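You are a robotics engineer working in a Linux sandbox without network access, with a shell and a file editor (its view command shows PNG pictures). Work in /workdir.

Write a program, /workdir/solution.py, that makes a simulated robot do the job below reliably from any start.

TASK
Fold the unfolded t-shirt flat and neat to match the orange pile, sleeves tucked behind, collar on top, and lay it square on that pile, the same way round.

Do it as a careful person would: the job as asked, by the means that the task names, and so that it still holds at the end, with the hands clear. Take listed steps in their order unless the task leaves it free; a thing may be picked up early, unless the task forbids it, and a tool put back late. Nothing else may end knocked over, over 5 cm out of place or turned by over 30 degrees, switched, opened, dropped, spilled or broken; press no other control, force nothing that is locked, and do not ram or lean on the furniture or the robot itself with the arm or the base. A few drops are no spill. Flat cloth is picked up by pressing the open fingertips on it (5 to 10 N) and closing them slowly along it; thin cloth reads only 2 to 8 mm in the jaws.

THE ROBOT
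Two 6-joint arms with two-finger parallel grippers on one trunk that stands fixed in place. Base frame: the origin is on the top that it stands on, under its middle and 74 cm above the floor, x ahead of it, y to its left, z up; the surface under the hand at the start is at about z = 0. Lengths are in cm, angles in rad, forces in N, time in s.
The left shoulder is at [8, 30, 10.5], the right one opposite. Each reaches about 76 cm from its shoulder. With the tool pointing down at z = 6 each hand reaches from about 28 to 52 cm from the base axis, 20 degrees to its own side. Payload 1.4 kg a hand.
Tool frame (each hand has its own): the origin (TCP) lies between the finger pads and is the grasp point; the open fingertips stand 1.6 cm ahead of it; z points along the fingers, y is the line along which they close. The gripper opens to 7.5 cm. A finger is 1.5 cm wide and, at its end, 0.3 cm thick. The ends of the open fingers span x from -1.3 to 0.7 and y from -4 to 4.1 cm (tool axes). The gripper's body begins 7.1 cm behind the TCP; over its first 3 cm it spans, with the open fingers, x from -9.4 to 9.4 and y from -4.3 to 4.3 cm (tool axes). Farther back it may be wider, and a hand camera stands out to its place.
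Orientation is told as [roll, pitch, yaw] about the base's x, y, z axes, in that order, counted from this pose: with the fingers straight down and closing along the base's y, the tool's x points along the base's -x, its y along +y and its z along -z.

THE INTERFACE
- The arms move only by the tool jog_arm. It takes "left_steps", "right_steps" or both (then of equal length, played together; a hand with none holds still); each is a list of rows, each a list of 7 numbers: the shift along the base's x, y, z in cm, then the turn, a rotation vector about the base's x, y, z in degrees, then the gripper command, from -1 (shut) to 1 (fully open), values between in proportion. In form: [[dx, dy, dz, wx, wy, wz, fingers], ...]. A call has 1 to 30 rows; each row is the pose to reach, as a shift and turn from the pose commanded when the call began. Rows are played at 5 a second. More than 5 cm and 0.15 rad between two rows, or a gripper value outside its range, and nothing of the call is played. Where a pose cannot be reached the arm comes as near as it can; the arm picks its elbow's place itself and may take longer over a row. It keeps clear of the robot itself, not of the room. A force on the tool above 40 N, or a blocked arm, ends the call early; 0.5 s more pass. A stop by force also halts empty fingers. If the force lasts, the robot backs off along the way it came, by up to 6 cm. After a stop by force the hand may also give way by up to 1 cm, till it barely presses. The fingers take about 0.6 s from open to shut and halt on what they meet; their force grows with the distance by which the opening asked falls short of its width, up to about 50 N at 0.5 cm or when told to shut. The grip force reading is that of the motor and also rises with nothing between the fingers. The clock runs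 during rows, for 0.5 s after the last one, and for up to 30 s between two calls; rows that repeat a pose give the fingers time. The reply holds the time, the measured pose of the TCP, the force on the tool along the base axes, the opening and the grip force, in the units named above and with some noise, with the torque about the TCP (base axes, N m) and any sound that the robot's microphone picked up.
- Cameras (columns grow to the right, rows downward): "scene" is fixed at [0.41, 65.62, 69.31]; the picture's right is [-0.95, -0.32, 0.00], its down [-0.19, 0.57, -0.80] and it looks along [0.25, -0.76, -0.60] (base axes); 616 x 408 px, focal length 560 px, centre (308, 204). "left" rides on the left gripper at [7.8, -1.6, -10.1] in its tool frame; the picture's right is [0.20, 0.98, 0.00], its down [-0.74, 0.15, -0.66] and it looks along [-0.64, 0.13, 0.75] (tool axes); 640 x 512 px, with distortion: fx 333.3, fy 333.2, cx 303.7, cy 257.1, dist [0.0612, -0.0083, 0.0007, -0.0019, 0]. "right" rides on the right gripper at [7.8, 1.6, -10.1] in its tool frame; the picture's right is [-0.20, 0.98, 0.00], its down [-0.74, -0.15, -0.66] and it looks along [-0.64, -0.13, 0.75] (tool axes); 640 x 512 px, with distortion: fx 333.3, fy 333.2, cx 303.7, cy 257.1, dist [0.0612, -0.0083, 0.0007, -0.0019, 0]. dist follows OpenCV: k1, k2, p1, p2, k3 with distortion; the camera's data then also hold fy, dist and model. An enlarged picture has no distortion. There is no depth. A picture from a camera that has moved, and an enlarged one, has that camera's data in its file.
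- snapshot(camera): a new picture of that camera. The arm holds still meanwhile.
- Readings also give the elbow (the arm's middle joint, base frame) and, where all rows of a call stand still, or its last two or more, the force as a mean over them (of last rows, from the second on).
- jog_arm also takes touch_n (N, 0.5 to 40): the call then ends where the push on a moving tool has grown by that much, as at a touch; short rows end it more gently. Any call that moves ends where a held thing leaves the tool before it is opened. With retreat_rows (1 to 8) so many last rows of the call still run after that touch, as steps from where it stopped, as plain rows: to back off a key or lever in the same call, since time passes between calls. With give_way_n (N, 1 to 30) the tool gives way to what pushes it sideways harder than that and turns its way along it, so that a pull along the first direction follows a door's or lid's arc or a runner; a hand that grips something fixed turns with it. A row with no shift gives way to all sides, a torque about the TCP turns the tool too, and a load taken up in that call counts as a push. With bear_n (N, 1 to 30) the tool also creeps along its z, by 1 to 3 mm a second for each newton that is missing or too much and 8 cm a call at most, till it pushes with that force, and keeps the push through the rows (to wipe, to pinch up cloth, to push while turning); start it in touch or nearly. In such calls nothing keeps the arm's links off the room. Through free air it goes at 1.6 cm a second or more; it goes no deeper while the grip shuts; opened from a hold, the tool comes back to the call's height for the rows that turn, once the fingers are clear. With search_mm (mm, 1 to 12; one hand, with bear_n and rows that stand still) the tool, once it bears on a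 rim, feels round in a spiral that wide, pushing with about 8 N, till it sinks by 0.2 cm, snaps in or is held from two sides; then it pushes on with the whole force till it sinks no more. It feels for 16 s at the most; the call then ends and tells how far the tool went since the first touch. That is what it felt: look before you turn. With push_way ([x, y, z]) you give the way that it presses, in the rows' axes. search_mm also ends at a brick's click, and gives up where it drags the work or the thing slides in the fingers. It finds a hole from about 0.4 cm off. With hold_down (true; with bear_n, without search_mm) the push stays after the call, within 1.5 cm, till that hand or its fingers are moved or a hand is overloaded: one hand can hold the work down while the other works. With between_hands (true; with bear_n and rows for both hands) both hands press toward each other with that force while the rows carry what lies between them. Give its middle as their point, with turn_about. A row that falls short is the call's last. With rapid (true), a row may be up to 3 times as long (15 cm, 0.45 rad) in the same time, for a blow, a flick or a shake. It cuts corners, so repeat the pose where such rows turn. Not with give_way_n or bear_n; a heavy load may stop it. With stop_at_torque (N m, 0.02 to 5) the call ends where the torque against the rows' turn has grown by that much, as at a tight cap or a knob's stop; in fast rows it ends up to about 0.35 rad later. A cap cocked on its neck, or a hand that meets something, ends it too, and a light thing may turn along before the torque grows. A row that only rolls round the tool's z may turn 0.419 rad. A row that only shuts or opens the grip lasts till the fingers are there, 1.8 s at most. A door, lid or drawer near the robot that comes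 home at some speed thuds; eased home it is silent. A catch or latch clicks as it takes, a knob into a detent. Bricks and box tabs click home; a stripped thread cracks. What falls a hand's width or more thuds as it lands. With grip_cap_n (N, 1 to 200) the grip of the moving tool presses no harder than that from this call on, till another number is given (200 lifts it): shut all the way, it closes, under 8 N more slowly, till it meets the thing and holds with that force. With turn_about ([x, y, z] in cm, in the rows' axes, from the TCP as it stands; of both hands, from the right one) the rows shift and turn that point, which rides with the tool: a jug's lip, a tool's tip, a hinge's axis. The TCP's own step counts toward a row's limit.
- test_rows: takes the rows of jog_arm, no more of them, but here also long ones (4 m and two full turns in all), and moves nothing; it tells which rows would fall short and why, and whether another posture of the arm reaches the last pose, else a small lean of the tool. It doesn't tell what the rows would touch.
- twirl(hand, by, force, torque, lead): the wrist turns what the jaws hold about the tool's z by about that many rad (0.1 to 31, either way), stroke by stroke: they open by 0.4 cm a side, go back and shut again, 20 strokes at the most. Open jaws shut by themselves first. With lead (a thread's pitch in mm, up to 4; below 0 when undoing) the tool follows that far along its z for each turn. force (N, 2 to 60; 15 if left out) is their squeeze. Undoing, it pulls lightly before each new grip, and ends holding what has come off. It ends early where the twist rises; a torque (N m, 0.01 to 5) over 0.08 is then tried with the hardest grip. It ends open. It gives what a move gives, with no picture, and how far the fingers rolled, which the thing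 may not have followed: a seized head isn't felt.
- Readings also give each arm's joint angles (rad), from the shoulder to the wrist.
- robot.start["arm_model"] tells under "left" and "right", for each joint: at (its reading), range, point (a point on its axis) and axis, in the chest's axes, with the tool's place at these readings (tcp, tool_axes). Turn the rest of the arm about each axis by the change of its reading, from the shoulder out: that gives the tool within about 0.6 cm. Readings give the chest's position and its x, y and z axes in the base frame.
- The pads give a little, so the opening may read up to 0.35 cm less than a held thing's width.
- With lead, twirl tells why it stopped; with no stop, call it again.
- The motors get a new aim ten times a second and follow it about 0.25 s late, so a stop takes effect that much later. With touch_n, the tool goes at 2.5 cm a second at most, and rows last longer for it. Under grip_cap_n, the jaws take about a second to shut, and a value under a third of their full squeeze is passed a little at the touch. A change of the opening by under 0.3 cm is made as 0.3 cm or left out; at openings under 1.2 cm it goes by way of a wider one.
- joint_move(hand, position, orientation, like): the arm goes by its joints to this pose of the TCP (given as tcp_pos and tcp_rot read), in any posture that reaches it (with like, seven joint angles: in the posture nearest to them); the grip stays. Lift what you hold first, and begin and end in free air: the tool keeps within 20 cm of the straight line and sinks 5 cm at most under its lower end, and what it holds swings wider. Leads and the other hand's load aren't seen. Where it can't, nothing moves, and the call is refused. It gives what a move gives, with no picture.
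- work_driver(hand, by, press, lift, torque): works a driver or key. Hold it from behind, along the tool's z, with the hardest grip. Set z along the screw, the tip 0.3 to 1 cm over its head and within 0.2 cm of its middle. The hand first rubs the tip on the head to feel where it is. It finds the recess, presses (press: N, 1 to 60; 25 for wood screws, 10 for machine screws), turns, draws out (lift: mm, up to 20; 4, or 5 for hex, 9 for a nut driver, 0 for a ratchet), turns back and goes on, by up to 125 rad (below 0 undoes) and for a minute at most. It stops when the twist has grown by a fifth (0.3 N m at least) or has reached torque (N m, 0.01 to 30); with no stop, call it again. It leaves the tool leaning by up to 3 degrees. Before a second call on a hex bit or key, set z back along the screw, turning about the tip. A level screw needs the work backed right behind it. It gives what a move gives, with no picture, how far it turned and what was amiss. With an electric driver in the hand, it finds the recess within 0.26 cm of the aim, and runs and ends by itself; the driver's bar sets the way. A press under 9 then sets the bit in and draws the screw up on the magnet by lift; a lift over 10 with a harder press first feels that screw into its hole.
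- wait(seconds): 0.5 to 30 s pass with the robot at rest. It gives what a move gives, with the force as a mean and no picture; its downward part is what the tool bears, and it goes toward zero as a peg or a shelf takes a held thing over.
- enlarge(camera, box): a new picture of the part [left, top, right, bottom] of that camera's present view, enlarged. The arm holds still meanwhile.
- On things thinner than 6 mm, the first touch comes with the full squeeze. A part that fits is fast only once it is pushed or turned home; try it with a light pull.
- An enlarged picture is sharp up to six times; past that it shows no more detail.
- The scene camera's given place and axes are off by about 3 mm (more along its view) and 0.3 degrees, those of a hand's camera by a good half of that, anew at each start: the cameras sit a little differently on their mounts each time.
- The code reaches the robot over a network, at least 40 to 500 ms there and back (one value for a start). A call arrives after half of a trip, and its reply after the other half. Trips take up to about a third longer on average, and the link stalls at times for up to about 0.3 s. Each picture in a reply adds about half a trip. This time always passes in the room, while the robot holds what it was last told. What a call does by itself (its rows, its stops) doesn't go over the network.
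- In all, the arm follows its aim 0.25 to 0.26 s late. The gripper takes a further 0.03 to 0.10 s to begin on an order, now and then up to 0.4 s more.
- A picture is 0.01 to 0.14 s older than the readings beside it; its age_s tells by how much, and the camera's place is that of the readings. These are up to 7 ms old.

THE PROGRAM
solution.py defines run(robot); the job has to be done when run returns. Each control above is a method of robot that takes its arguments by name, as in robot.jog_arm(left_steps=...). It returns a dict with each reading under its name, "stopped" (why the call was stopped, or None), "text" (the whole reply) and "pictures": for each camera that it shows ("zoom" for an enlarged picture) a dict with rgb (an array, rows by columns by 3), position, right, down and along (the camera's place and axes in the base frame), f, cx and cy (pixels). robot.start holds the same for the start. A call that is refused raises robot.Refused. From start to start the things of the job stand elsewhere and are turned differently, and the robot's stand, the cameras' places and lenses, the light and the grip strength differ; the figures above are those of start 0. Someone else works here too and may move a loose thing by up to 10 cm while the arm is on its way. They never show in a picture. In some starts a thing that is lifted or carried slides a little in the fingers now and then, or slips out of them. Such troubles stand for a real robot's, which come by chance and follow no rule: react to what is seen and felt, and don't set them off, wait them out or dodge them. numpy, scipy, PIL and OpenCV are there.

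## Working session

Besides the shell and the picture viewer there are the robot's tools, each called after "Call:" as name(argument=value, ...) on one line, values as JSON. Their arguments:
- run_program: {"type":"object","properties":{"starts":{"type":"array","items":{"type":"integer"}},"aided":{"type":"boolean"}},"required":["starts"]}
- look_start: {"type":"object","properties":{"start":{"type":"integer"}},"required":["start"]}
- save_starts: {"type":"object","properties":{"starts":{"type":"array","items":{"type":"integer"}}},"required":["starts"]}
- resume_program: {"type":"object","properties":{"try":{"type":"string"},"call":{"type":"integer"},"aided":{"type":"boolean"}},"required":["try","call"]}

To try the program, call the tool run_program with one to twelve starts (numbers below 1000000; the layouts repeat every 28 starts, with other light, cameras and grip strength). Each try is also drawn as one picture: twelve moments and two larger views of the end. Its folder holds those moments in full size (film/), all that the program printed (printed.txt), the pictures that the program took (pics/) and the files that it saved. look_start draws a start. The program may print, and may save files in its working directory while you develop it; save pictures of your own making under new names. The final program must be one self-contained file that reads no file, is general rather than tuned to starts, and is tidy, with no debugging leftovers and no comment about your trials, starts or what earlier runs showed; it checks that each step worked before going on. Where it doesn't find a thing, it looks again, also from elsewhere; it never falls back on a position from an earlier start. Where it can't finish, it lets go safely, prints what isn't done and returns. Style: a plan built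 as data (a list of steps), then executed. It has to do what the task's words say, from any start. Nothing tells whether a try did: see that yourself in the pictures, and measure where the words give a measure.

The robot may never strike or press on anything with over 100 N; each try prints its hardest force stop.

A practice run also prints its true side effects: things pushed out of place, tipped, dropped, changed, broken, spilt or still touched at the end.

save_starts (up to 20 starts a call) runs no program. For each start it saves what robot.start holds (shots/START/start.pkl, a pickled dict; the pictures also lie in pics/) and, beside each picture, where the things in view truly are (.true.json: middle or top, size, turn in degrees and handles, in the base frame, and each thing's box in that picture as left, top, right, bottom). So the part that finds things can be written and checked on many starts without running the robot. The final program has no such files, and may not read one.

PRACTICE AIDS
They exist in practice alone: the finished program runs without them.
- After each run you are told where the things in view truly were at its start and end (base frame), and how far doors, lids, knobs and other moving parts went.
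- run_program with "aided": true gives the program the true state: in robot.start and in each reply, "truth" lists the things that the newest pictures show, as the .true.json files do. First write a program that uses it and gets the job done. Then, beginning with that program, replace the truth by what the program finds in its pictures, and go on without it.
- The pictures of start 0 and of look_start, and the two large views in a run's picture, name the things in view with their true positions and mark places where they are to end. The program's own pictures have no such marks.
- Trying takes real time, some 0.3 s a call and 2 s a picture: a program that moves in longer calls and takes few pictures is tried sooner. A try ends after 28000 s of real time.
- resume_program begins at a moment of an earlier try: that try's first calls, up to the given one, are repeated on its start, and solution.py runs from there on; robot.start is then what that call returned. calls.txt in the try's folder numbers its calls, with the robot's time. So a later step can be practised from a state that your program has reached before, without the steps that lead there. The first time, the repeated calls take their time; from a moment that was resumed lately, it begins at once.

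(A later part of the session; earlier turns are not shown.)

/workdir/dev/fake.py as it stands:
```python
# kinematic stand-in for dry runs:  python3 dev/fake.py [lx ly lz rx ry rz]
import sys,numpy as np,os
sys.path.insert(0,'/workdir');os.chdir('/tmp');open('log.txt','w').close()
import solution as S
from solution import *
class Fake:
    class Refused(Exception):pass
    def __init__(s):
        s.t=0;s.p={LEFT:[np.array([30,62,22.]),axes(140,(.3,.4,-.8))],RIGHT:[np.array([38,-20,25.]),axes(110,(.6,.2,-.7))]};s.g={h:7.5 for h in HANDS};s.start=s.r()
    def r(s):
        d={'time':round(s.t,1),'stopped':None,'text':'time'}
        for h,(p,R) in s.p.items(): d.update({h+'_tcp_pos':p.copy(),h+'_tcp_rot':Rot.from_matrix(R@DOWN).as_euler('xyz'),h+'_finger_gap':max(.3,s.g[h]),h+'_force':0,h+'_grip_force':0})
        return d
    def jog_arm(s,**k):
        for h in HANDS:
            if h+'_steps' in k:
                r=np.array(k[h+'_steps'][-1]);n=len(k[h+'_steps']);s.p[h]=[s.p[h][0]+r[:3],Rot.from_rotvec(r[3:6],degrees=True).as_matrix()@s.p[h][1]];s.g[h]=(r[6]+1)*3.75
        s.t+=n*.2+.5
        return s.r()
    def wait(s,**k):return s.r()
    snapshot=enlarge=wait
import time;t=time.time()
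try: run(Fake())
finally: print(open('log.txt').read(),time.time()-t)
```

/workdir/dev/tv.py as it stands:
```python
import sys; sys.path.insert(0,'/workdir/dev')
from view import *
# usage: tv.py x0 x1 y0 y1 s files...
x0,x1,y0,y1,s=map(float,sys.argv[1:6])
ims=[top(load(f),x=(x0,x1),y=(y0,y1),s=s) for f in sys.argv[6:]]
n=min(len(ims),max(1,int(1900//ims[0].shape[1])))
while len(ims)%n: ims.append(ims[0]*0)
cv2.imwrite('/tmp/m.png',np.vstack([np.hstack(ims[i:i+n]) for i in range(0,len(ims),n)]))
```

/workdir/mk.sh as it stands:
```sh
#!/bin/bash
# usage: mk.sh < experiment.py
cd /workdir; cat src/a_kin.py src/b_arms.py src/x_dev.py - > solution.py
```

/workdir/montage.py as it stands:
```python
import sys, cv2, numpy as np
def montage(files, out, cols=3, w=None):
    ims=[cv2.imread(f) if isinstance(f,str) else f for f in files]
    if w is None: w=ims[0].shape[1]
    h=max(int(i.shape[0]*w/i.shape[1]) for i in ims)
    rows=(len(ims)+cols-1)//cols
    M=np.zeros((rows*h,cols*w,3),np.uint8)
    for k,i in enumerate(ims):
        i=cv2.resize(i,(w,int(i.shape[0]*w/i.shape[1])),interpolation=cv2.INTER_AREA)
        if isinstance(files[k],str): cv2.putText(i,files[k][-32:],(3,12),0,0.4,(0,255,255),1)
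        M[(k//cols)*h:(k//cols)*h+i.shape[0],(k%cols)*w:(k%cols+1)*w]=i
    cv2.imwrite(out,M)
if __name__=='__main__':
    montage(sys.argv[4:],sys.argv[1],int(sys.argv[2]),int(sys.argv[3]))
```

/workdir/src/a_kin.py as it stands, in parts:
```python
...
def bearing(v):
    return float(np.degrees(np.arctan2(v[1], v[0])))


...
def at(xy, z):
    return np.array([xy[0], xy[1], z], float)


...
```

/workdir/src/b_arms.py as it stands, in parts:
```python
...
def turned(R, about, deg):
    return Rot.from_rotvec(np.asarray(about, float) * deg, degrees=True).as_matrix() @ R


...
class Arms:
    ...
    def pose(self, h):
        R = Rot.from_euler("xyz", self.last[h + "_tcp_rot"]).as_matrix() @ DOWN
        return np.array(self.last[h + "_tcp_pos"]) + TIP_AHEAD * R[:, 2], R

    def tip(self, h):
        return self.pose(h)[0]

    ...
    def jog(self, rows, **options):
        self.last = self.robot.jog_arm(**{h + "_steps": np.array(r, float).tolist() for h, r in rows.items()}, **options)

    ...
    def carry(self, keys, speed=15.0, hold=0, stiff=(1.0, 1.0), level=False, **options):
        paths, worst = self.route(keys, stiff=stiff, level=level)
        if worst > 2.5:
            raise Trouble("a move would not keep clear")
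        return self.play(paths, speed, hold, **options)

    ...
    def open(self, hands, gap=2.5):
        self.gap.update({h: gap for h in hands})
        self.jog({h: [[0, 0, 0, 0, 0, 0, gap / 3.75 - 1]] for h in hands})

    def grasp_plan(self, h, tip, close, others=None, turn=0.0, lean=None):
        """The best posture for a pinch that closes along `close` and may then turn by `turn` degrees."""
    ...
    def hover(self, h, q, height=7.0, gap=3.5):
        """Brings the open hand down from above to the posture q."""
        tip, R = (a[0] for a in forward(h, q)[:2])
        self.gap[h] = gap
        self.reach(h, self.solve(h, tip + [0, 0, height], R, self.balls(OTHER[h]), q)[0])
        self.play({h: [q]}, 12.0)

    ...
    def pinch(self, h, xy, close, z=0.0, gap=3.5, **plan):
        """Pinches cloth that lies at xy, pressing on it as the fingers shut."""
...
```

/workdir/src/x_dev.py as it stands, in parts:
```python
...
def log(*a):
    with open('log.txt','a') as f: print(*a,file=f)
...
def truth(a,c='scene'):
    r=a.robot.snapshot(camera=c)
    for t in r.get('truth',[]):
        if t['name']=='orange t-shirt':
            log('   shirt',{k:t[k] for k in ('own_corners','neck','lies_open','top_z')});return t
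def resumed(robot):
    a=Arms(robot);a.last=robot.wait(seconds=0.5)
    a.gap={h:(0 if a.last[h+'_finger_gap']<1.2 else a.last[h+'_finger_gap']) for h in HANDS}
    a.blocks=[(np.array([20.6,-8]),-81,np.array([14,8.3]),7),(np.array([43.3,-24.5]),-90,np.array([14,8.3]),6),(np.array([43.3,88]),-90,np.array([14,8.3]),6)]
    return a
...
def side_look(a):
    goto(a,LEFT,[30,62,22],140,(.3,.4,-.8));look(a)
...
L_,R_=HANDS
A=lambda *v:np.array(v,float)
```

Call:
resume_program(try="runs/032_start27", call=159, aided=true)

```text
start 27: the program ran to its end; ended at 302 s after 16 calls; force stops 0; side effects: none; picture: runs/033_start27/film.png
truly, at the start (base frame, cm): orange t-shirt middle [20.2, -8.1, 3.9], its own corners (two of the hem, then the upper outer ends) [[21.4, -2.8, 0.5], [22.0, -9.3, 0.6], [23.6, -16.1, 0.5], [15.0, -2.1, 0.5]], the middle of its top edge [21.6, -13.5, 4.5], 17% lying open; red napkin middle [43.3, -31.1, 2.0], its own corners [[35.5, -36.4, 2.3], [51.3, -37.0, 0.7], [51.2, -24.7, 0.5], [35.8, -24.8, 1.0]], 24% lying open; napkin tub middle [43.3, -24.5, 3.0], turned -90.0 degrees; green napkin middle [43.4, -17.8, 2.0], its own corners [[36.3, -26.6, 0.6], [50.9, -25.8, 0.6], [51.2, -12.2, 0.7], [35.4, -12.8, 0.5]], 27% lying open; laundry tub middle [20.6, -8.0, 3.5], turned -81.0 degrees
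truly, at the end (base frame, cm): orange t-shirt middle [14.2, 71.3, 5.2], its own corners (two of the hem, then the upper outer ends) [[24.0, 63.1, 4.6], [21.0, 82.3, 1.5], [12.8, 78.3, 5.3], [10.2, 64.8, 4.8]], the middle of its top edge [26.4, 71.2, 4.3], 30% lying open; green napkin middle [43.4, -17.8, 2.0], its own corners [[36.3, -26.6, 0.6], [50.9, -25.8, 0.6], [51.2, -12.2, 0.7], [35.4, -12.8, 0.5]], 27% lying open; napkin tub middle [43.3, -24.5, 3.0], turned -90.0 degrees; red napkin middle [43.3, -31.1, 2.0], its own corners [[35.5, -36.4, 2.3], [51.3, -37.0, 0.7], [51.2, -24.7, 0.5], [35.8, -24.8, 1.0]], 24% lying open; laundry tub middle [20.6, -8.0, 3.5], turned -81.0 degrees; folded orange t-shirt middle [18.7, 69.6, 3.1], turned -88.0 degrees; folded orange t-shirt middle [20.0, 69.9, 1.0], turned -90.0 degrees
```

```bash
cd /workdir; R=$(ls -d runs/* | tail -1); cut -c1-170 $R/log.txt; tail -1 $R/calls.txt; python3 montage.py /tmp/m.png 3 620 $R/pics/*.png
```

```text
t=272.5 real 3/3.2 l tip [39.5 22.3  8.3] err [ 0.  -0.2  0. ] q [-0.3  0.3  1.5  1.2 -0.  -0.4] F [-4.0, 1.4, -1.2] gap 4.54 0.2
t=273.7 real 3/1.2 l tip [39.5 22.6  1.4] err [0. 0. 0.] q [-0.3  0.5  1.6  1.1  0.  -0.4] F [0.3, -0.4, 1.4] gap 4.54 0.0
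t=281.2 real 46/7.5 l tip [39.4 22.7  0.7] err [-0.1  0.1 -0.7] q [-0.3  0.5  1.6  1.   0.  -0.4] F [1.3, -1.2, 8.2] gap 0.83 19.5
   shirt {'own_corners': [[54.1, 11.6, 0.2], [52.2, 27.7, 1.4], [45.2, 22.6, 1.4], [42.7, 10.7, 0.7]], 'neck': [59.1, 17.4, 0.2], 'lies_open': 0.27, 'top_z': 4.7}
t=285.6 real 21/4.4 l tip [36.1 54.9  5.6] err [ 0.1 -0.1 -0.4] q [ 0.6  0.5  1.4  1.2  0.  -1.2] F [-0.9, -1.2, -3.0] gap 0.79 18.1
   shirt {'own_corners': [[46.2, 39.3, 0.2], [48.8, 57.1, 0.8], [40.6, 55.0, 2.2], [35.1, 43.2, 0.4]], 'neck': [52.7, 45.0, 0.2], 'lies_open': 0.29, 'top_z': 7.4}
t=288.8 real 15/3.2 l tip [22. 66. 10.] err [-0. -0.  0.] q [ 1.   0.4  1.3  1.3  0.1 -1.7] F [-1.7, -3.8, -1.6] gap 0.79 18.4
   shirt {'own_corners': [[34.5, 53.9, 0.2], [33.2, 72.1, 2.5], [26.0, 67.5, 6.4], [22.8, 57.0, 1.0]], 'neck': [38.6, 61.4, 0.2], 'lies_open': 0.27, 'top_z': 11.9}
t=291.9 real 18/3.1 l tip [ 8.5 76.8  6. ] err [ 0.2 -0.2 -0. ] q [ 1.4  0.7  1.1  1.3  0.1 -2. ] F [0.0, -5.6, -0.6] gap 0.79 17.9
   shirt {'own_corners': [[24.1, 63.1, 4.6], [20.6, 82.0, 2.1], [12.6, 78.3, 5.2], [10.2, 64.7, 4.8]], 'neck': [26.3, 71.3, 4.3], 'lies_open': 0.31, 'top_z': 8.2}
t=293.0 real 6/1.1 l tip [ 8.4 77.   6. ] err [-0.1  0.2  0. ] q [ 1.4  0.7  1.1  1.3  0.1 -2. ] F [0.9, 3.8, 1.2] gap 2.48 0.0
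t=294.2 real 6/1.2 l tip [ 8.3 77.1 13.9] err [-0.1  0.  -0.1] q [ 1.4  0.6  1.   1.4  0.1 -2. ] F [1.2, 8.1, 3.3] gap 2.48 0.0
t=298.1 real 2/3.9 l tip [11.3 68.2 21.4] err [-0.1  0.   0.2] q [ 1.5  0.4  1.   1.5 -0.1 -0. ] F [0.8, 7.0, 5.0] gap 7.45 0.1
t=301.9 real 2/3.8 l tip [15.7 68.4 32.7] err [-0.1  0.1 -0.2] q [ 1.6  0.1  1.   1.4 -0.3  1.8] F [0.2, 2.4, 1.6] gap 7.45 0.1
   shirt {'own_corners': [[24.0, 63.1, 4.6], [21.0, 82.3, 1.5], [12.8, 78.3, 5.3], [10.2, 64.8, 4.8]], 'neck': [26.4, 71.2, 4.3], 'lies_open': 0.3, 'top_z': 8.3}
175 302.0 s snapshot
```

View /tmp/m.png

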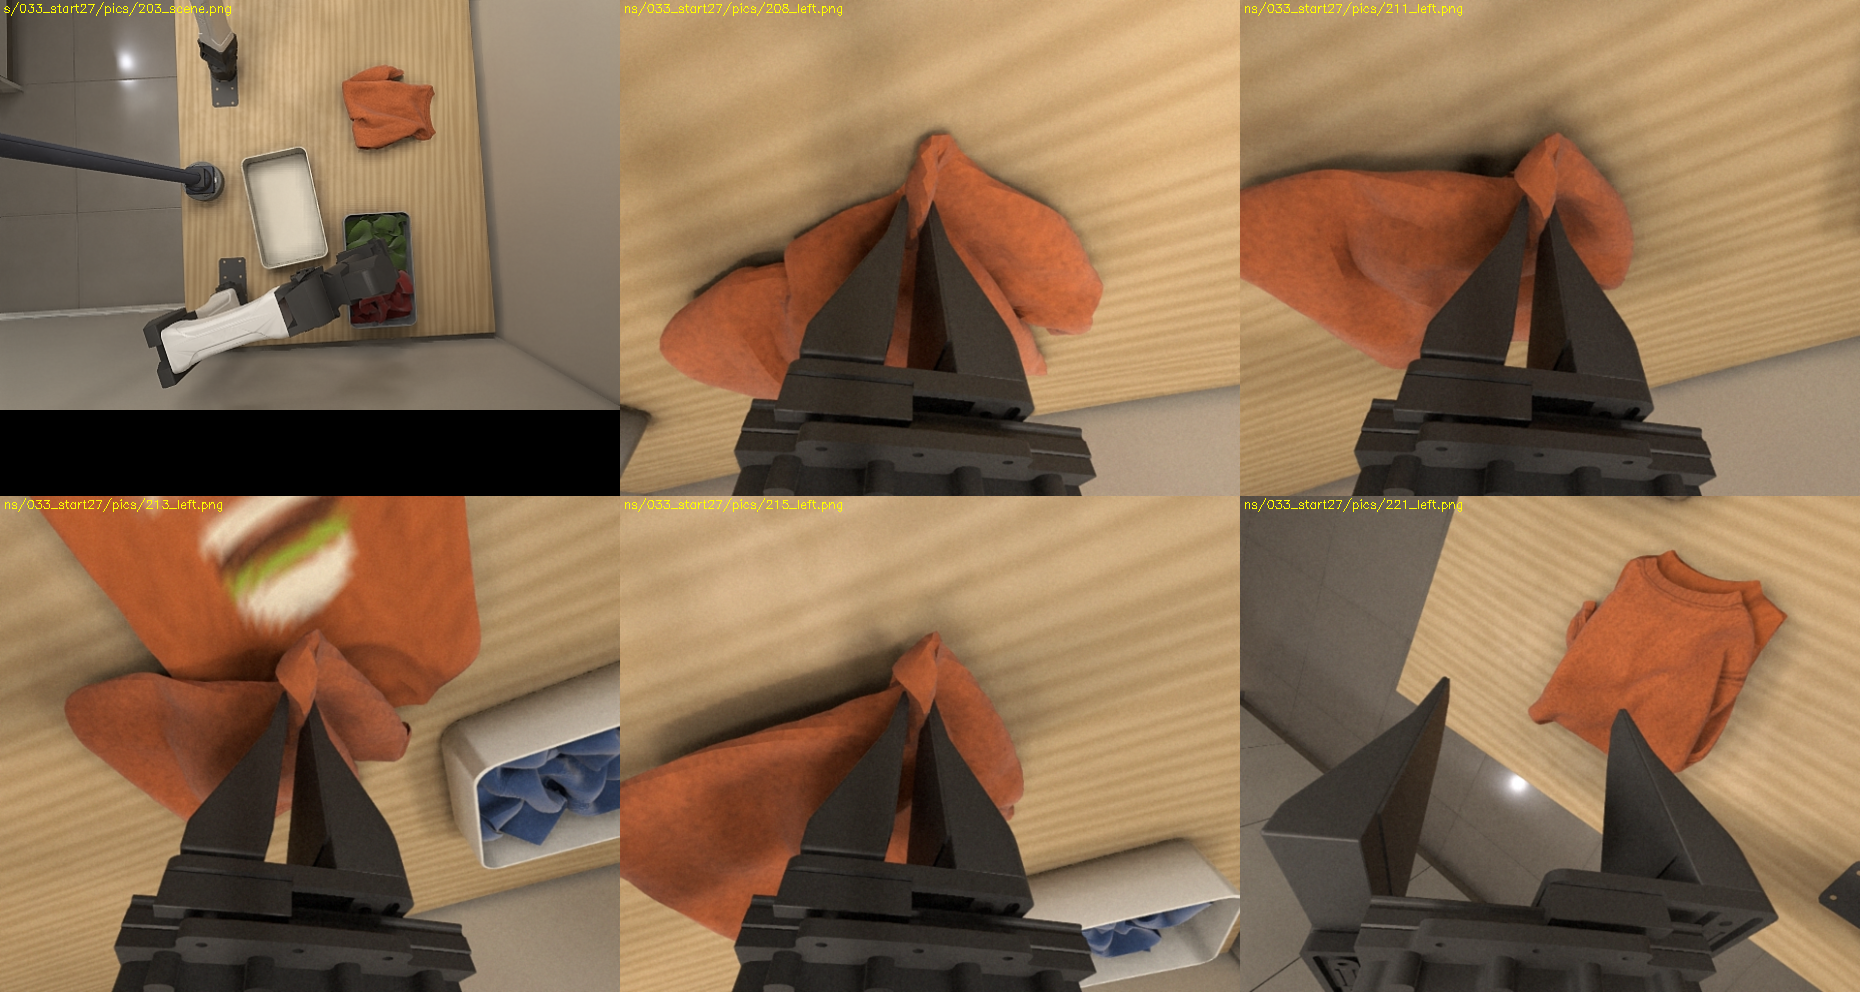

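```bash
cd /workdir
python3 dev/tv.py 12 68 0 55 16 runs/028_start27/pics/138_zoom.png $(ls runs/020_start27/pics/*zoom.png | tail -1)
```

```text
ls: cannot access 'runs/020_start27/pics/*zoom.png': No such file or directory
```

View /tmp/m.png

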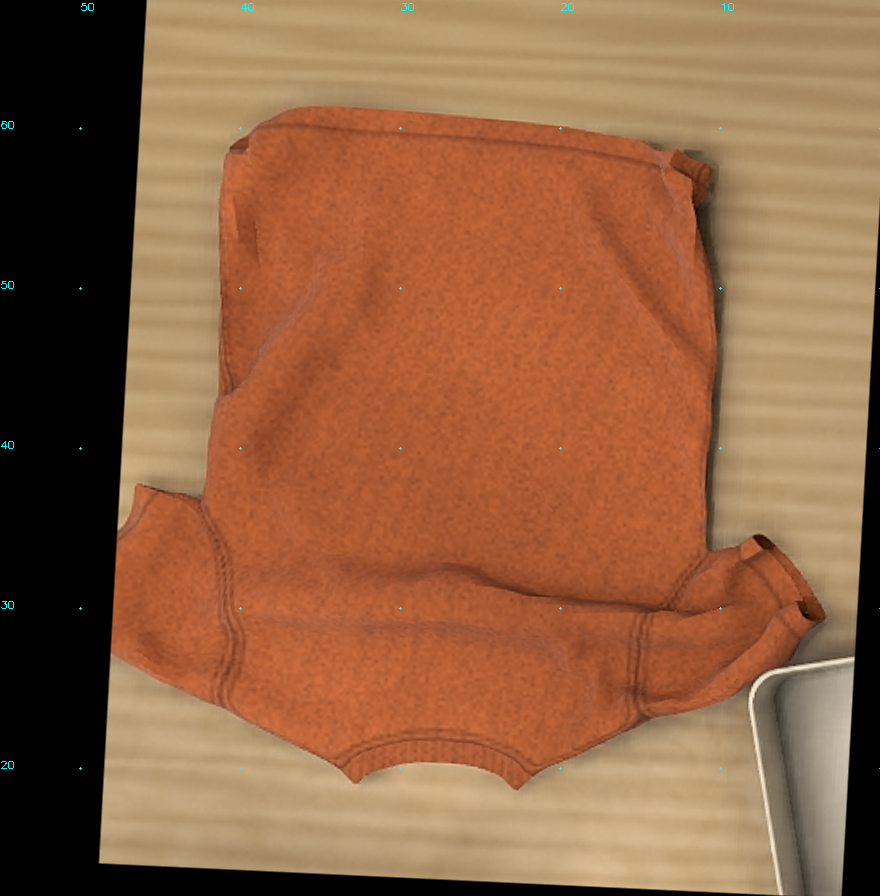

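```bash
cd /workdir; cat >> src/x_dev.py <<'E'
def flip(a,h,p,t,tilt=40,hgt=.55,gap=3.0,z=0,zend=1.5,close=None,push=0):
    p,t=A(*p),A(*t);d=t-p;u=d/np.linalg.norm(d)
    a.pinch(h,p,bearing(d) if close is None else close,gap=gap,z=z)
    p0,R=a.pose(h);truth(a,h);z0=z+.5
    ax=A(-u[1],u[0],0);r=np.linalg.norm(d)/2
    keys=[]
    for s in np.linspace(0,1,7)[1:]:
        c=(1-np.cos(np.pi*s))/2
        keys.append({h:(at(p+d*c,z0+(zend-z0)*c+hgt*r*np.sin(np.pi*s)),turned(R,ax,tilt*c))})
    a.carry(keys,speed=10,hold=1);truth(a,h)
    a.open([h],gap+.5)
    a.carry([{h:(a.tip(h)+at(u*2,2),a.pose(h)[1])},{h:(a.tip(h)+at(u*3,8),a.pose(h)[1])}])
E
./mk.sh <<'E'
def run(robot):
    a=resumed(robot)
    flip(a,L_,[33.6,47.6],[33.8,26.5],zend=1.5)
    side_look(a)
    flip(a,L_,[56.5,40.6],[56.3,30.8],hgt=.8)
    side_look(a)
    flip(a,L_,[31,5.3],[32.5,29.5],zend=2.5)
    side_look(a)
    flip(a,L_,[55.5,11.6],[56,22],hgt=.8)
    side_look(a);truth(a)
E
```

```text
(no output)
```

Call:
resume_program(try="runs/028_start27", call=108, aided=true)

```text
start 27: the program ran to its end; ended at 259 s after 48 calls; force stops 0; side effects: none; picture: runs/034_start27/film.png
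truly, at the start (base frame, cm): orange t-shirt middle [20.2, -8.1, 3.9], its own corners (two of the hem, then the upper outer ends) [[21.4, -2.8, 0.5], [22.0, -9.3, 0.6], [23.6, -16.1, 0.5], [15.0, -2.1, 0.5]], the middle of its top edge [21.6, -13.5, 4.5], 17% lying open; red napkin middle [43.3, -31.1, 2.0], its own corners [[35.5, -36.4, 2.3], [51.3, -37.0, 0.7], [51.2, -24.7, 0.5], [35.8, -24.8, 1.0]], 24% lying open; napkin tub middle [43.3, -24.5, 3.0], turned -90.0 degrees; green napkin middle [43.4, -17.8, 2.0], its own corners [[36.3, -26.6, 0.6], [50.9, -25.8, 0.6], [51.2, -12.2, 0.7], [35.4, -12.8, 0.5]], 27% lying open; laundry tub middle [20.6, -8.0, 3.5], turned -81.0 degrees
truly, at the end (base frame, cm): orange t-shirt middle [40.1, 25.4, 0.8], its own corners (two of the hem, then the upper outer ends) [[61.7, 28.4, 2.4], [59.6, 20.9, 2.0], [32.2, 28.2, 1.8], [32.1, 26.6, 2.2]], the middle of its top edge [20.4, 27.9, 0.2], 56% lying open; green napkin middle [43.4, -17.8, 2.0], its own corners [[36.3, -26.6, 0.6], [50.9, -25.8, 0.6], [51.2, -12.2, 0.7], [35.4, -12.8, 0.5]], 27% lying open; napkin tub middle [43.3, -24.5, 3.0], turned -90.0 degrees; red napkin middle [43.3, -31.1, 2.0], its own corners [[35.5, -36.4, 2.3], [51.3, -37.0, 0.7], [51.2, -24.7, 0.5], [35.8, -24.8, 1.0]], 24% lying open; laundry tub middle [20.6, -8.0, 3.5], turned -81.0 degrees
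```

```bash
cd /workdir; R=$(ls -d runs/* | tail -1); grep -B1 shirt $R/log.txt | cut -c1-170; tail -1 $R/calls.txt; python3 montage.py /tmp/m.png 4 470 $(ls $R/pics/*.png | grep -v scene)
```

```text
t=181.8 real 53/11.8 l tip [33.4 47.5  0.3] err [-0.2 -0.1 -0.6] q [ 0.5  0.4  1.7  1.   0.  -0.5] F [-0.7, -1.8, 7.9] gap 0.29 11.2
   shirt {'own_corners': [[59.4, 40.4, 1.1], [58.3, 10.8, 1.5], [29.8, 5.3, 2.9], [29.7, 48.8, 0.3]], 'neck': [21.0, 27.8, 0.2], 'lies_open': 0.89, 'top_z': 3.0}
t=185.6 real 13/3.8 l tip [33.8 26.9  1.4] err [ 0.   0.3 -0.2] q [-0.4  0.5  1.8  1.1  0.6  0.5] F [1.4, 0.9, 1.9] gap 0.29 10.9
   shirt {'own_corners': [[59.7, 40.5, 1.1], [58.3, 10.8, 1.5], [29.8, 5.3, 2.9], [31.9, 27.2, 2.8]], 'neck': [20.4, 27.6, 0.2], 'lies_open': 0.76, 'top_z': 3.4}
--
t=201.7 real 29/6.9 l tip [56.6 40.4 -0.1] err [-0.1 -0.2 -0.9] q [ 0.2  1.1  0.7  1.2 -0.1 -0.2] F [-0.6, -0.8, 8.8] gap 0.22 13.4
   shirt {'own_corners': [[60.2, 41.9, 1.1], [58.8, 11.4, 1.4], [29.9, 5.2, 3.0], [31.6, 26.5, 3.4]], 'neck': [20.1, 27.5, 0.2], 'lies_open': 0.78, 'top_z': 3.4}
t=204.3 real 10/2.6 l tip [56.3 31.   1.1] err [ 0.   0.2 -0.5] q [-0.2  1.1  0.7  1.2  0.7  0. ] F [-3.5, 0.6, 0.6] gap 0.22 12.3
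   shirt {'own_corners': [[59.4, 31.8, 2.9], [58.7, 11.2, 1.4], [29.9, 5.2, 3.0], [31.5, 26.5, 3.4]], 'neck': [20.1, 27.5, 0.2], 'lies_open': 0.72, 'top_z': 3.4}
--
t=221.4 real 40/7.2 l tip [30.7  5.5  0.5] err [-0.1  0.3 -0.4] q [-0.7  0.5  1.6  1.  -0.   0.6] F [-0.7, 1.8, 7.5] gap 0.25 12.5
   shirt {'own_corners': [[60.3, 31.0, 2.4], [58.7, 11.0, 1.2], [29.7, 4.7, 0.2], [31.5, 26.3, 3.4]], 'neck': [20.2, 27.4, 0.2], 'lies_open': 0.74, 'top_z': 3.4}
t=225.4 real 20/4.0 l tip [32.7 29.2  2.2] err [ 0.2 -0.3 -0.3] q [ 0.3  0.4  1.9  1.1 -0.6 -0.4] F [-0.3, -0.2, 0.7] gap 0.25 11.9
   shirt {'own_corners': [[60.3, 31.0, 2.4], [59.0, 11.9, 2.0], [31.4, 29.5, 1.0], [31.3, 27.9, 1.6]], 'neck': [20.1, 27.4, 0.2], 'lies_open': 0.59, 'top_z': 3.2}
--
t=251.3 real 27/7.1 l tip [55.7 11.5  0.1] err [ 0.1  0.  -1. ] q [-0.4  1.1  0.7  1.2  0.1  0.3] F [6.2, -1.7, 8.6] gap 0.54 6.9
   shirt {'own_corners': [[61.7, 28.3, 2.4], [59.0, 8.9, 1.2], [32.3, 28.1, 1.8], [32.2, 26.6, 2.3]], 'neck': [20.4, 27.9, 0.2], 'lies_open': 0.64, 'top_z': 3.2}
t=253.9 real 11/2.6 l tip [55.9 22.1  0.9] err [-0.   0.1 -0.6] q [ 0.1  1.   0.8  1.1 -0.7  0. ] F [4.2, 0.2, 1.3] gap 0.25 49.8
   shirt {'own_corners': [[61.7, 28.4, 2.4], [59.0, 21.3, 2.7], [32.2, 28.2, 1.7], [32.1, 26.7, 2.2]], 'neck': [20.4, 27.9, 0.2], 'lies_open': 0.54, 'top_z': 3.2}
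--
t=259.1 real 2/3.0 l tip [30.  62.1 21.9] err [ 0.   0.1 -0.1] q [ 0.9  0.2  1.2  1.2  0.  -0. ] F [3.1, 3.8, 4.0] gap 3.56 0.1
   shirt {'own_corners': [[61.7, 28.4, 2.4], [59.6, 20.9, 2.0], [32.2, 28.2, 1.8], [32.1, 26.6, 2.2]], 'neck': [20.4, 27.9, 0.2], 'lies_open': 0.56, 'top_z': 3.2}
156 259.3 s snapshot
```

View /tmp/m.png

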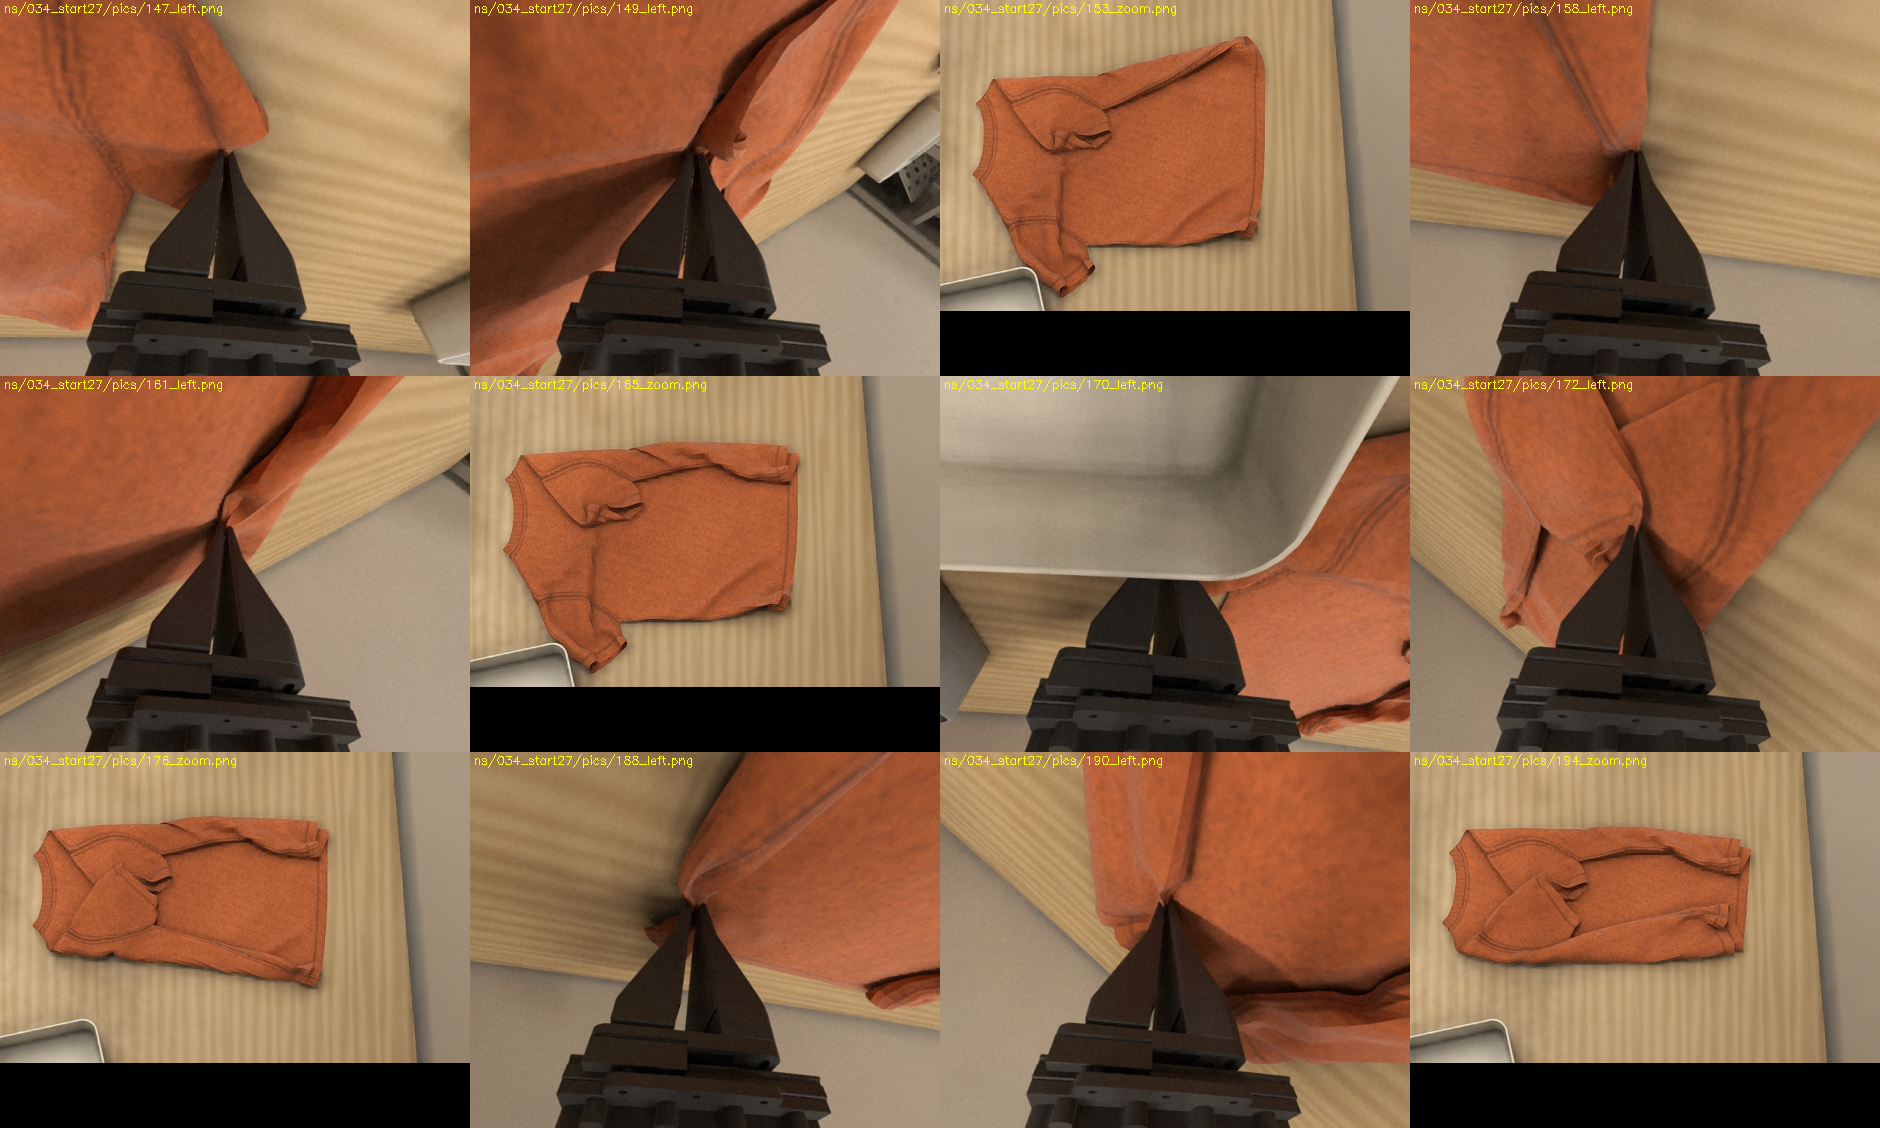

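```bash
cd /workdir
python3 dev/tv.py 12 68 5 50 16 runs/034_start27/pics/194_zoom.png; cp /tmp/m.png /tmp/m0.png
./mk.sh <<'E'
def run(robot):
    a=resumed(robot)
    flip(a,L_,[21.8,27.6],[61,24.5],zend=3,hgt=.55,tilt=-30,gap=3.5)
    side_look(a);truth(a)
E
python3 dev/fake.py
```

```text
t=4.3 real 0/4.3 l tip [21.8 27.6  7.8] err [0. 0. 0.] q [-0.4 -0.4  2.3  1.3  0.  -1.2] F 0 gap 3.5 0
t=5.4 real 0/1.1 l tip [21.8 27.6  0.8] err [0. 0. 0.] q [-0.4 -0.3  2.5  1.  -0.  -1.2] F 0 gap 3.5 0
t=7.3 real 0/1.9 l tip [21.8 27.6  0.8] err [0. 0. 0.] q [-0.4 -0.3  2.5  1.  -0.  -1.2] F 0 gap 0.3 0
t=13.0 real 0/5.7 l tip [61.  24.5  3. ] err [0. 0. 0.] q [-0.2  0.7  1.4  0.6  0.  -1.5] F 0 gap 0.3 0
t=13.7 real 0/0.7 l tip [61.  24.5  3. ] err [0. 0. 0.] q [-0.2  0.7  1.4  0.6  0.  -1.5] F 0 gap 4.0 0
t=14.8 real 0/1.1 l tip [64.  24.3 11. ] err [0. 0. 0.] q [-0.2  0.7  1.1  0.8  0.  -1.5] F 0 gap 4.0 0
t=19.1 real 0/4.3 l tip [30. 62. 22.] err [0. 0. 0.] q [ 0.9  0.2  1.2  1.2  0.  -0. ] F 0 gap 4.0 0
 0.4126012325286865
```

View /tmp/m0.png

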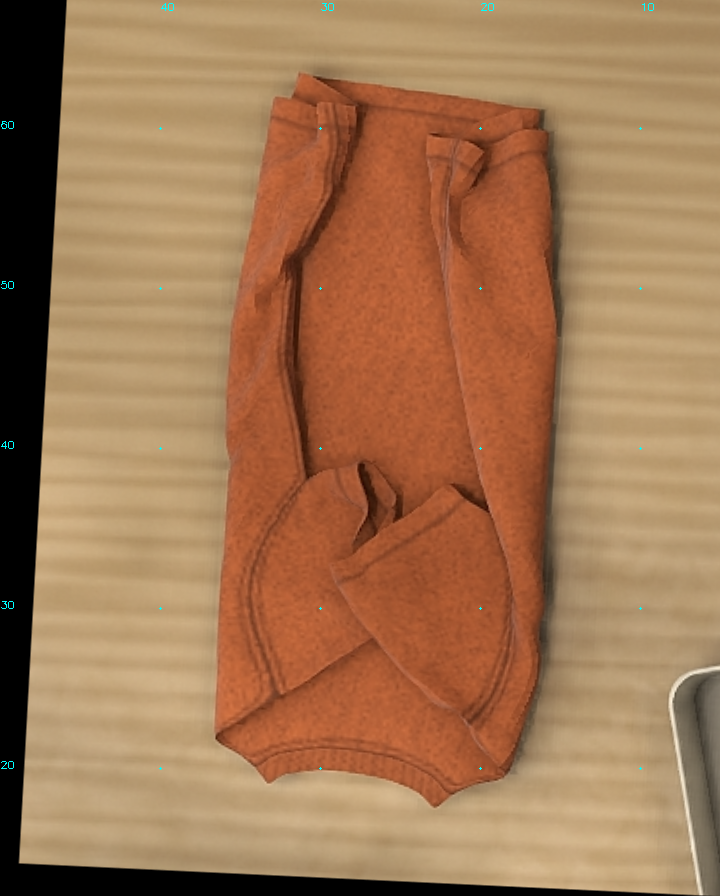

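```bash
cd /workdir; sed -i 's/tilt=-30/tilt=0/' solution.py
```

```text
(no output)
```

Call:
resume_program(try="runs/034_start27", call=156, aided=true)

```text
start 27: the program crashed; ended at 278 s after 10 calls; force stops 0; side effects: none; picture: runs/035_start27/film.png
truly, at the start (base frame, cm): orange t-shirt middle [20.2, -8.1, 3.9], its own corners (two of the hem, then the upper outer ends) [[21.4, -2.8, 0.5], [22.0, -9.3, 0.6], [23.6, -16.1, 0.5], [15.0, -2.1, 0.5]], the middle of its top edge [21.6, -13.5, 4.5], 17% lying open; red napkin middle [43.3, -31.1, 2.0], its own corners [[35.5, -36.4, 2.3], [51.3, -37.0, 0.7], [51.2, -24.7, 0.5], [35.8, -24.8, 1.0]], 24% lying open; napkin tub middle [43.3, -24.5, 3.0], turned -90.0 degrees; green napkin middle [43.4, -17.8, 2.0], its own corners [[36.3, -26.6, 0.6], [50.9, -25.8, 0.6], [51.2, -12.2, 0.7], [35.4, -12.8, 0.5]], 27% lying open; laundry tub middle [20.6, -8.0, 3.5], turned -81.0 degrees
truly, at the end (base frame, cm): orange t-shirt middle [40.1, 25.4, 0.8], its own corners (two of the hem, then the upper outer ends) [[61.7, 28.4, 2.4], [59.6, 20.9, 2.0], [32.2, 28.2, 1.8], [32.1, 26.6, 2.2]], the middle of its top edge [20.9, 27.8, 0.2], 56% lying open; green napkin middle [43.4, -17.8, 2.0], its own corners [[36.3, -26.6, 0.6], [50.9, -25.8, 0.6], [51.2, -12.2, 0.7], [35.4, -12.8, 0.5]], 27% lying open; napkin tub middle [43.3, -24.5, 3.0], turned -90.0 degrees; red napkin middle [43.3, -31.1, 2.0], its own corners [[35.5, -36.4, 2.3], [51.3, -37.0, 0.7], [51.2, -24.7, 0.5], [35.8, -24.8, 1.0]], 24% lying open; laundry tub middle [20.6, -8.0, 3.5], turned -81.0 degrees; folded orange t-shirt middle [19.0, 69.3, 3.1], turned -87.0 degrees; folded orange t-shirt middle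 [20.1, 69.8, 1.0], turned -90.0 degrees
Traceback (most recent call last):
  File "solution.py", line 346, in run
    flip(a,L_,[21.8,27.6],[61,24.5],zend=3,hgt=.55,tilt=0,gap=3.5)
    ~~~~^^^^^^^^^^^^^^^^^^^^^^^^^^^^^^^^^^^^^^^^^^^^^^^^^^^^^^^^^^
  File "solution.py", line 334, in flip
    a.pinch(h,p,bearing(d) if close is None else close,gap=gap,z=z)
    ~~~~~~~^^^^^^^^^^^^^^^^^^^^^^^^^^^^^^^^^^^^^^^^^^^^^^^^^^^^^^^^
  File "solution.py", line 280, in pinch
    raise Trouble("the pinch caught nothing")
<run_path>.Trouble: the pinch caught nothing
```

```bash
cd /workdir; R=$(ls -d runs/* | tail -1); grep -B1 shirt $R/log.txt | cut -c1-170; tail -1 $R/calls.txt; python3 montage.py /tmp/m.png 3 620 $(ls $R/pics/*.png | grep -v scene) $(ls $R/film/* | sed -n '6,8p')
```

```text
166 277.8 s jog_arm
```

View /tmp/m.png

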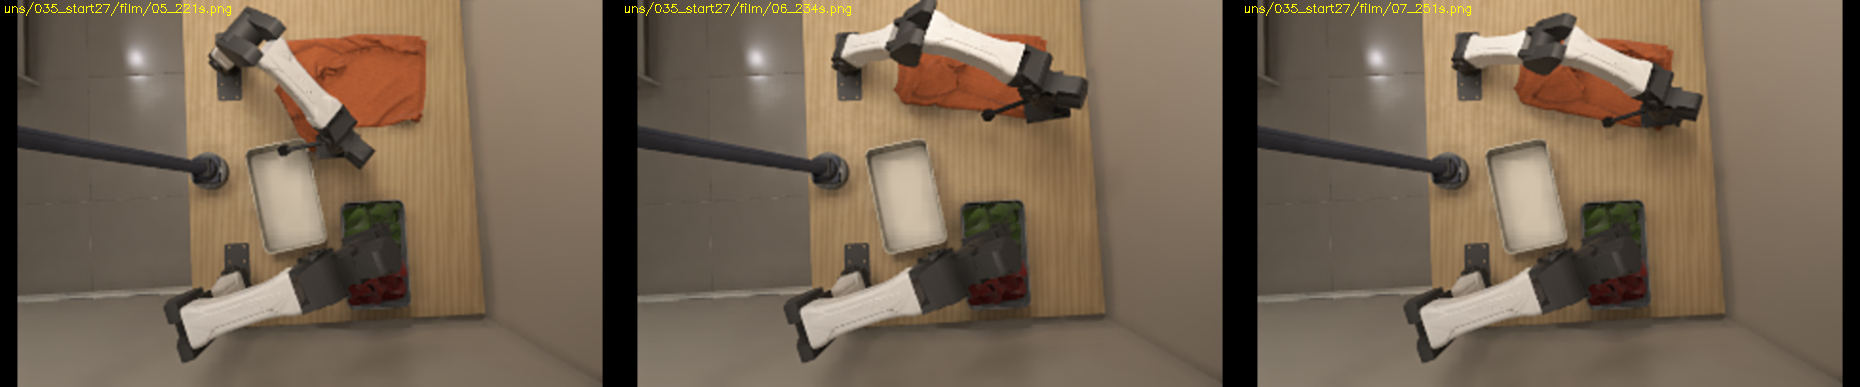

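```bash
cd /workdir; cut -c1-170 runs/035_start27/log.txt; grep -n -B1 -A3 "gap 0.0" runs/034_start27/log.txt | cut -c1-170; python3 montage.py /tmp/m.png 2 800 $(ls runs/035_start27/film/* | tail -4)
```

```text
t=264.8 real 2/4.4 l tip [21.9 27.5  7.9] err [ 0.1 -0.1  0.1] q [-0.4 -0.4  2.3  1.3  0.  -1.2] F [2.9, -0.1, 1.9] gap 3.56 0.2
t=266.0 real 1/1.2 l tip [21.7 27.7  0.9] err [-0.1  0.1  0.1] q [-0.4 -0.3  2.5  1.   0.  -1.2] F [-0.1, -1.2, 1.2] gap 3.56 0.0
t=268.7 real 8/2.7 l tip [21.6 27.8 -0.1] err [-0.1  0.  -0.9] q [-0.4 -0.3  2.5  0.9  0.  -1.2] F [1.4, -1.9, 9.6] gap 0.0 33.8
t=270.0 real 3/1.3 l tip [21.8 27.6  3.6] err [ 0.   0.  -0.2] q [-0.4 -0.4  2.4  1.1  0.  -1.2] F [0.8, 0.7, -1.5] gap 4.28 0.1
t=271.0 real 1/1.0 l tip [21.9 27.6  1. ] err [ 0.1 -0.1  0.2] q [-0.4 -0.3  2.5  1.  -0.  -1.2] F [-0.6, 0.3, 1.7] gap 4.28 0.1
t=273.2 real 6/2.2 l tip [21.8 27.6  0.1] err [-0.1  0.  -0.8] q [-0.4 -0.3  2.5  0.9  0.  -1.2] F [0.4, 1.6, 0.8] gap 0.0 38.3
t=274.5 real 2/1.3 l tip [21.9 27.5  3.6] err [ 0.1 -0.1 -0.2] q [-0.4 -0.4  2.4  1.1  0.  -1.2] F [0.3, 1.0, -1.2] gap 5.08 0.0
t=275.4 real 1/0.9 l tip [21.9 27.7  1. ] err [0.1 0.1 0.2] q [-0.4 -0.3  2.5  1.  -0.  -1.2] F [0.5, 0.3, 2.2] gap 5.08 0.0
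t=277.8 real 6/2.4 l tip [21.8 27.6  0.3] err [-0.  -0.  -0.8] q [-0.4 -0.3  2.5  0.9  0.  -1.2] F [2.3, 0.2, -0.7] gap 0.0 37.7
29-t=235.1 real 2/1.1 l tip [55.5 11.7  0.9] err [0.  0.1 0.1] q [-0.4  1.1  0.6  1.2  0.1  0.3] F [4.7, -2.4, 0.2] gap 3.02 0.0
30:t=237.3 real 10/2.2 l tip [55.7 11.8 -0.1] err [ 0.1  0.1 -1. ] q [-0.4  1.   0.7  1.1  0.1  0.3] F [-2.7, 0.5, 6.0] gap 0.0 33.8
31-t=238.6 real 5/1.3 l tip [55.3 11.6  3.2] err [-0.2  0.  -0.6] q [-0.4  1.   0.7  1.2  0.1  0.3] F [-6.6, 2.4, -1.9] gap 3.82 0.1
32-t=239.3 real 2/0.7 l tip [55.3 11.5  1.1] err [-0.2 -0.1  0.3] q [-0.4  1.1  0.6  1.2  0.1  0.3] F [0.0, 0.1, 2.0] gap 3.82 0.0
33:t=242.1 real 13/2.8 l tip [55.6 11.7 -0.1] err [ 0.2  0.2 -1.1] q [-0.4  1.   0.7  1.1  0.1  0.3] F [-4.9, 2.8, 5.3] gap 0.0 38.2
34-t=243.3 real 4/1.2 l tip [55.3 11.4  3.1] err [-0.2 -0.2 -0.7] q [-0.4  1.   0.6  1.2  0.1  0.3] F [-6.3, 1.7, -2.6] gap 4.57 0.0
35-t=244.2 real 1/0.9 l tip [55.6 11.5  1.1] err [ 0.1 -0.1  0.3] q [-0.4  1.1  0.6  1.2  0.1  0.3] F [5.0, -1.4, 0.7] gap 4.57 0.1
36-t=251.3 real 27/7.1 l tip [55.7 11.5  0.1] err [ 0.1  0.  -1. ] q [-0.4  1.1  0.7  1.2  0.1  0.3] F [6.2, -1.7, 8.6] gap 0.54 6.9
```

View /tmp/m.png

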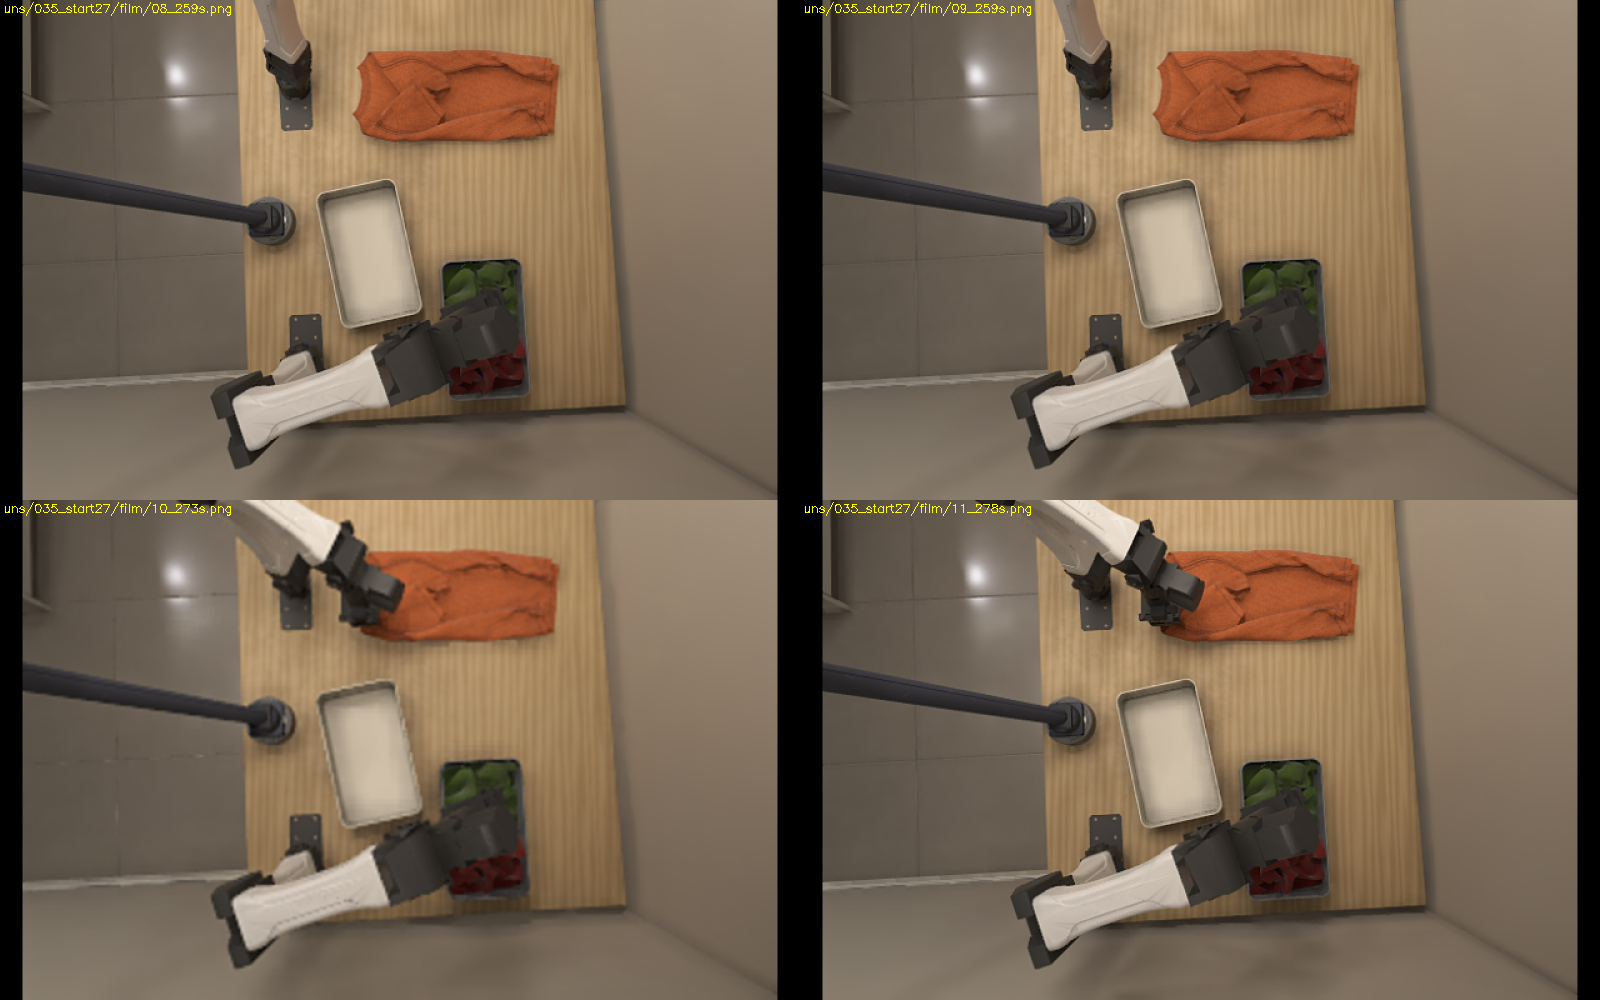

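```bash
cd /workdir; ./mk.sh <<'E'
def run(robot):
    a=resumed(robot)
    def test(xy,close,gap,force,still,n,roll=0):
        _,f,q=a.grasp_plan(L_,at(xy,.8),close)
        a.hover(L_,q,3,gap)
        a.jog({L_:[[0]*6+[gap/3.75-1]]*still},bear_n=force,push_way=[0,0,-1])
        robot.enlarge(camera=L_,box=[170,110,440,290])
        a.jog({L_:[[0]*6+[gap*(1-(i+1)/n)/3.75-1] for i in range(n)]},bear_n=force,push_way=[0,0,-1])
        robot.enlarge(camera=L_,box=[170,110,440,290])
        log('RESULT',xy,close,gap,force,still,n,a.last['left_finger_gap'])
        a.open([L_],gap)
    a.open([L_],3.5)
    test([22,27.6],0,3.5,8,8,3)
    test([23.5,27.6],0,3.5,8,8,3)
    test([50,26],0,3,8,8,1)
    test([44,26],90,3,8,8,6)
E
```

```text
(no output)
```

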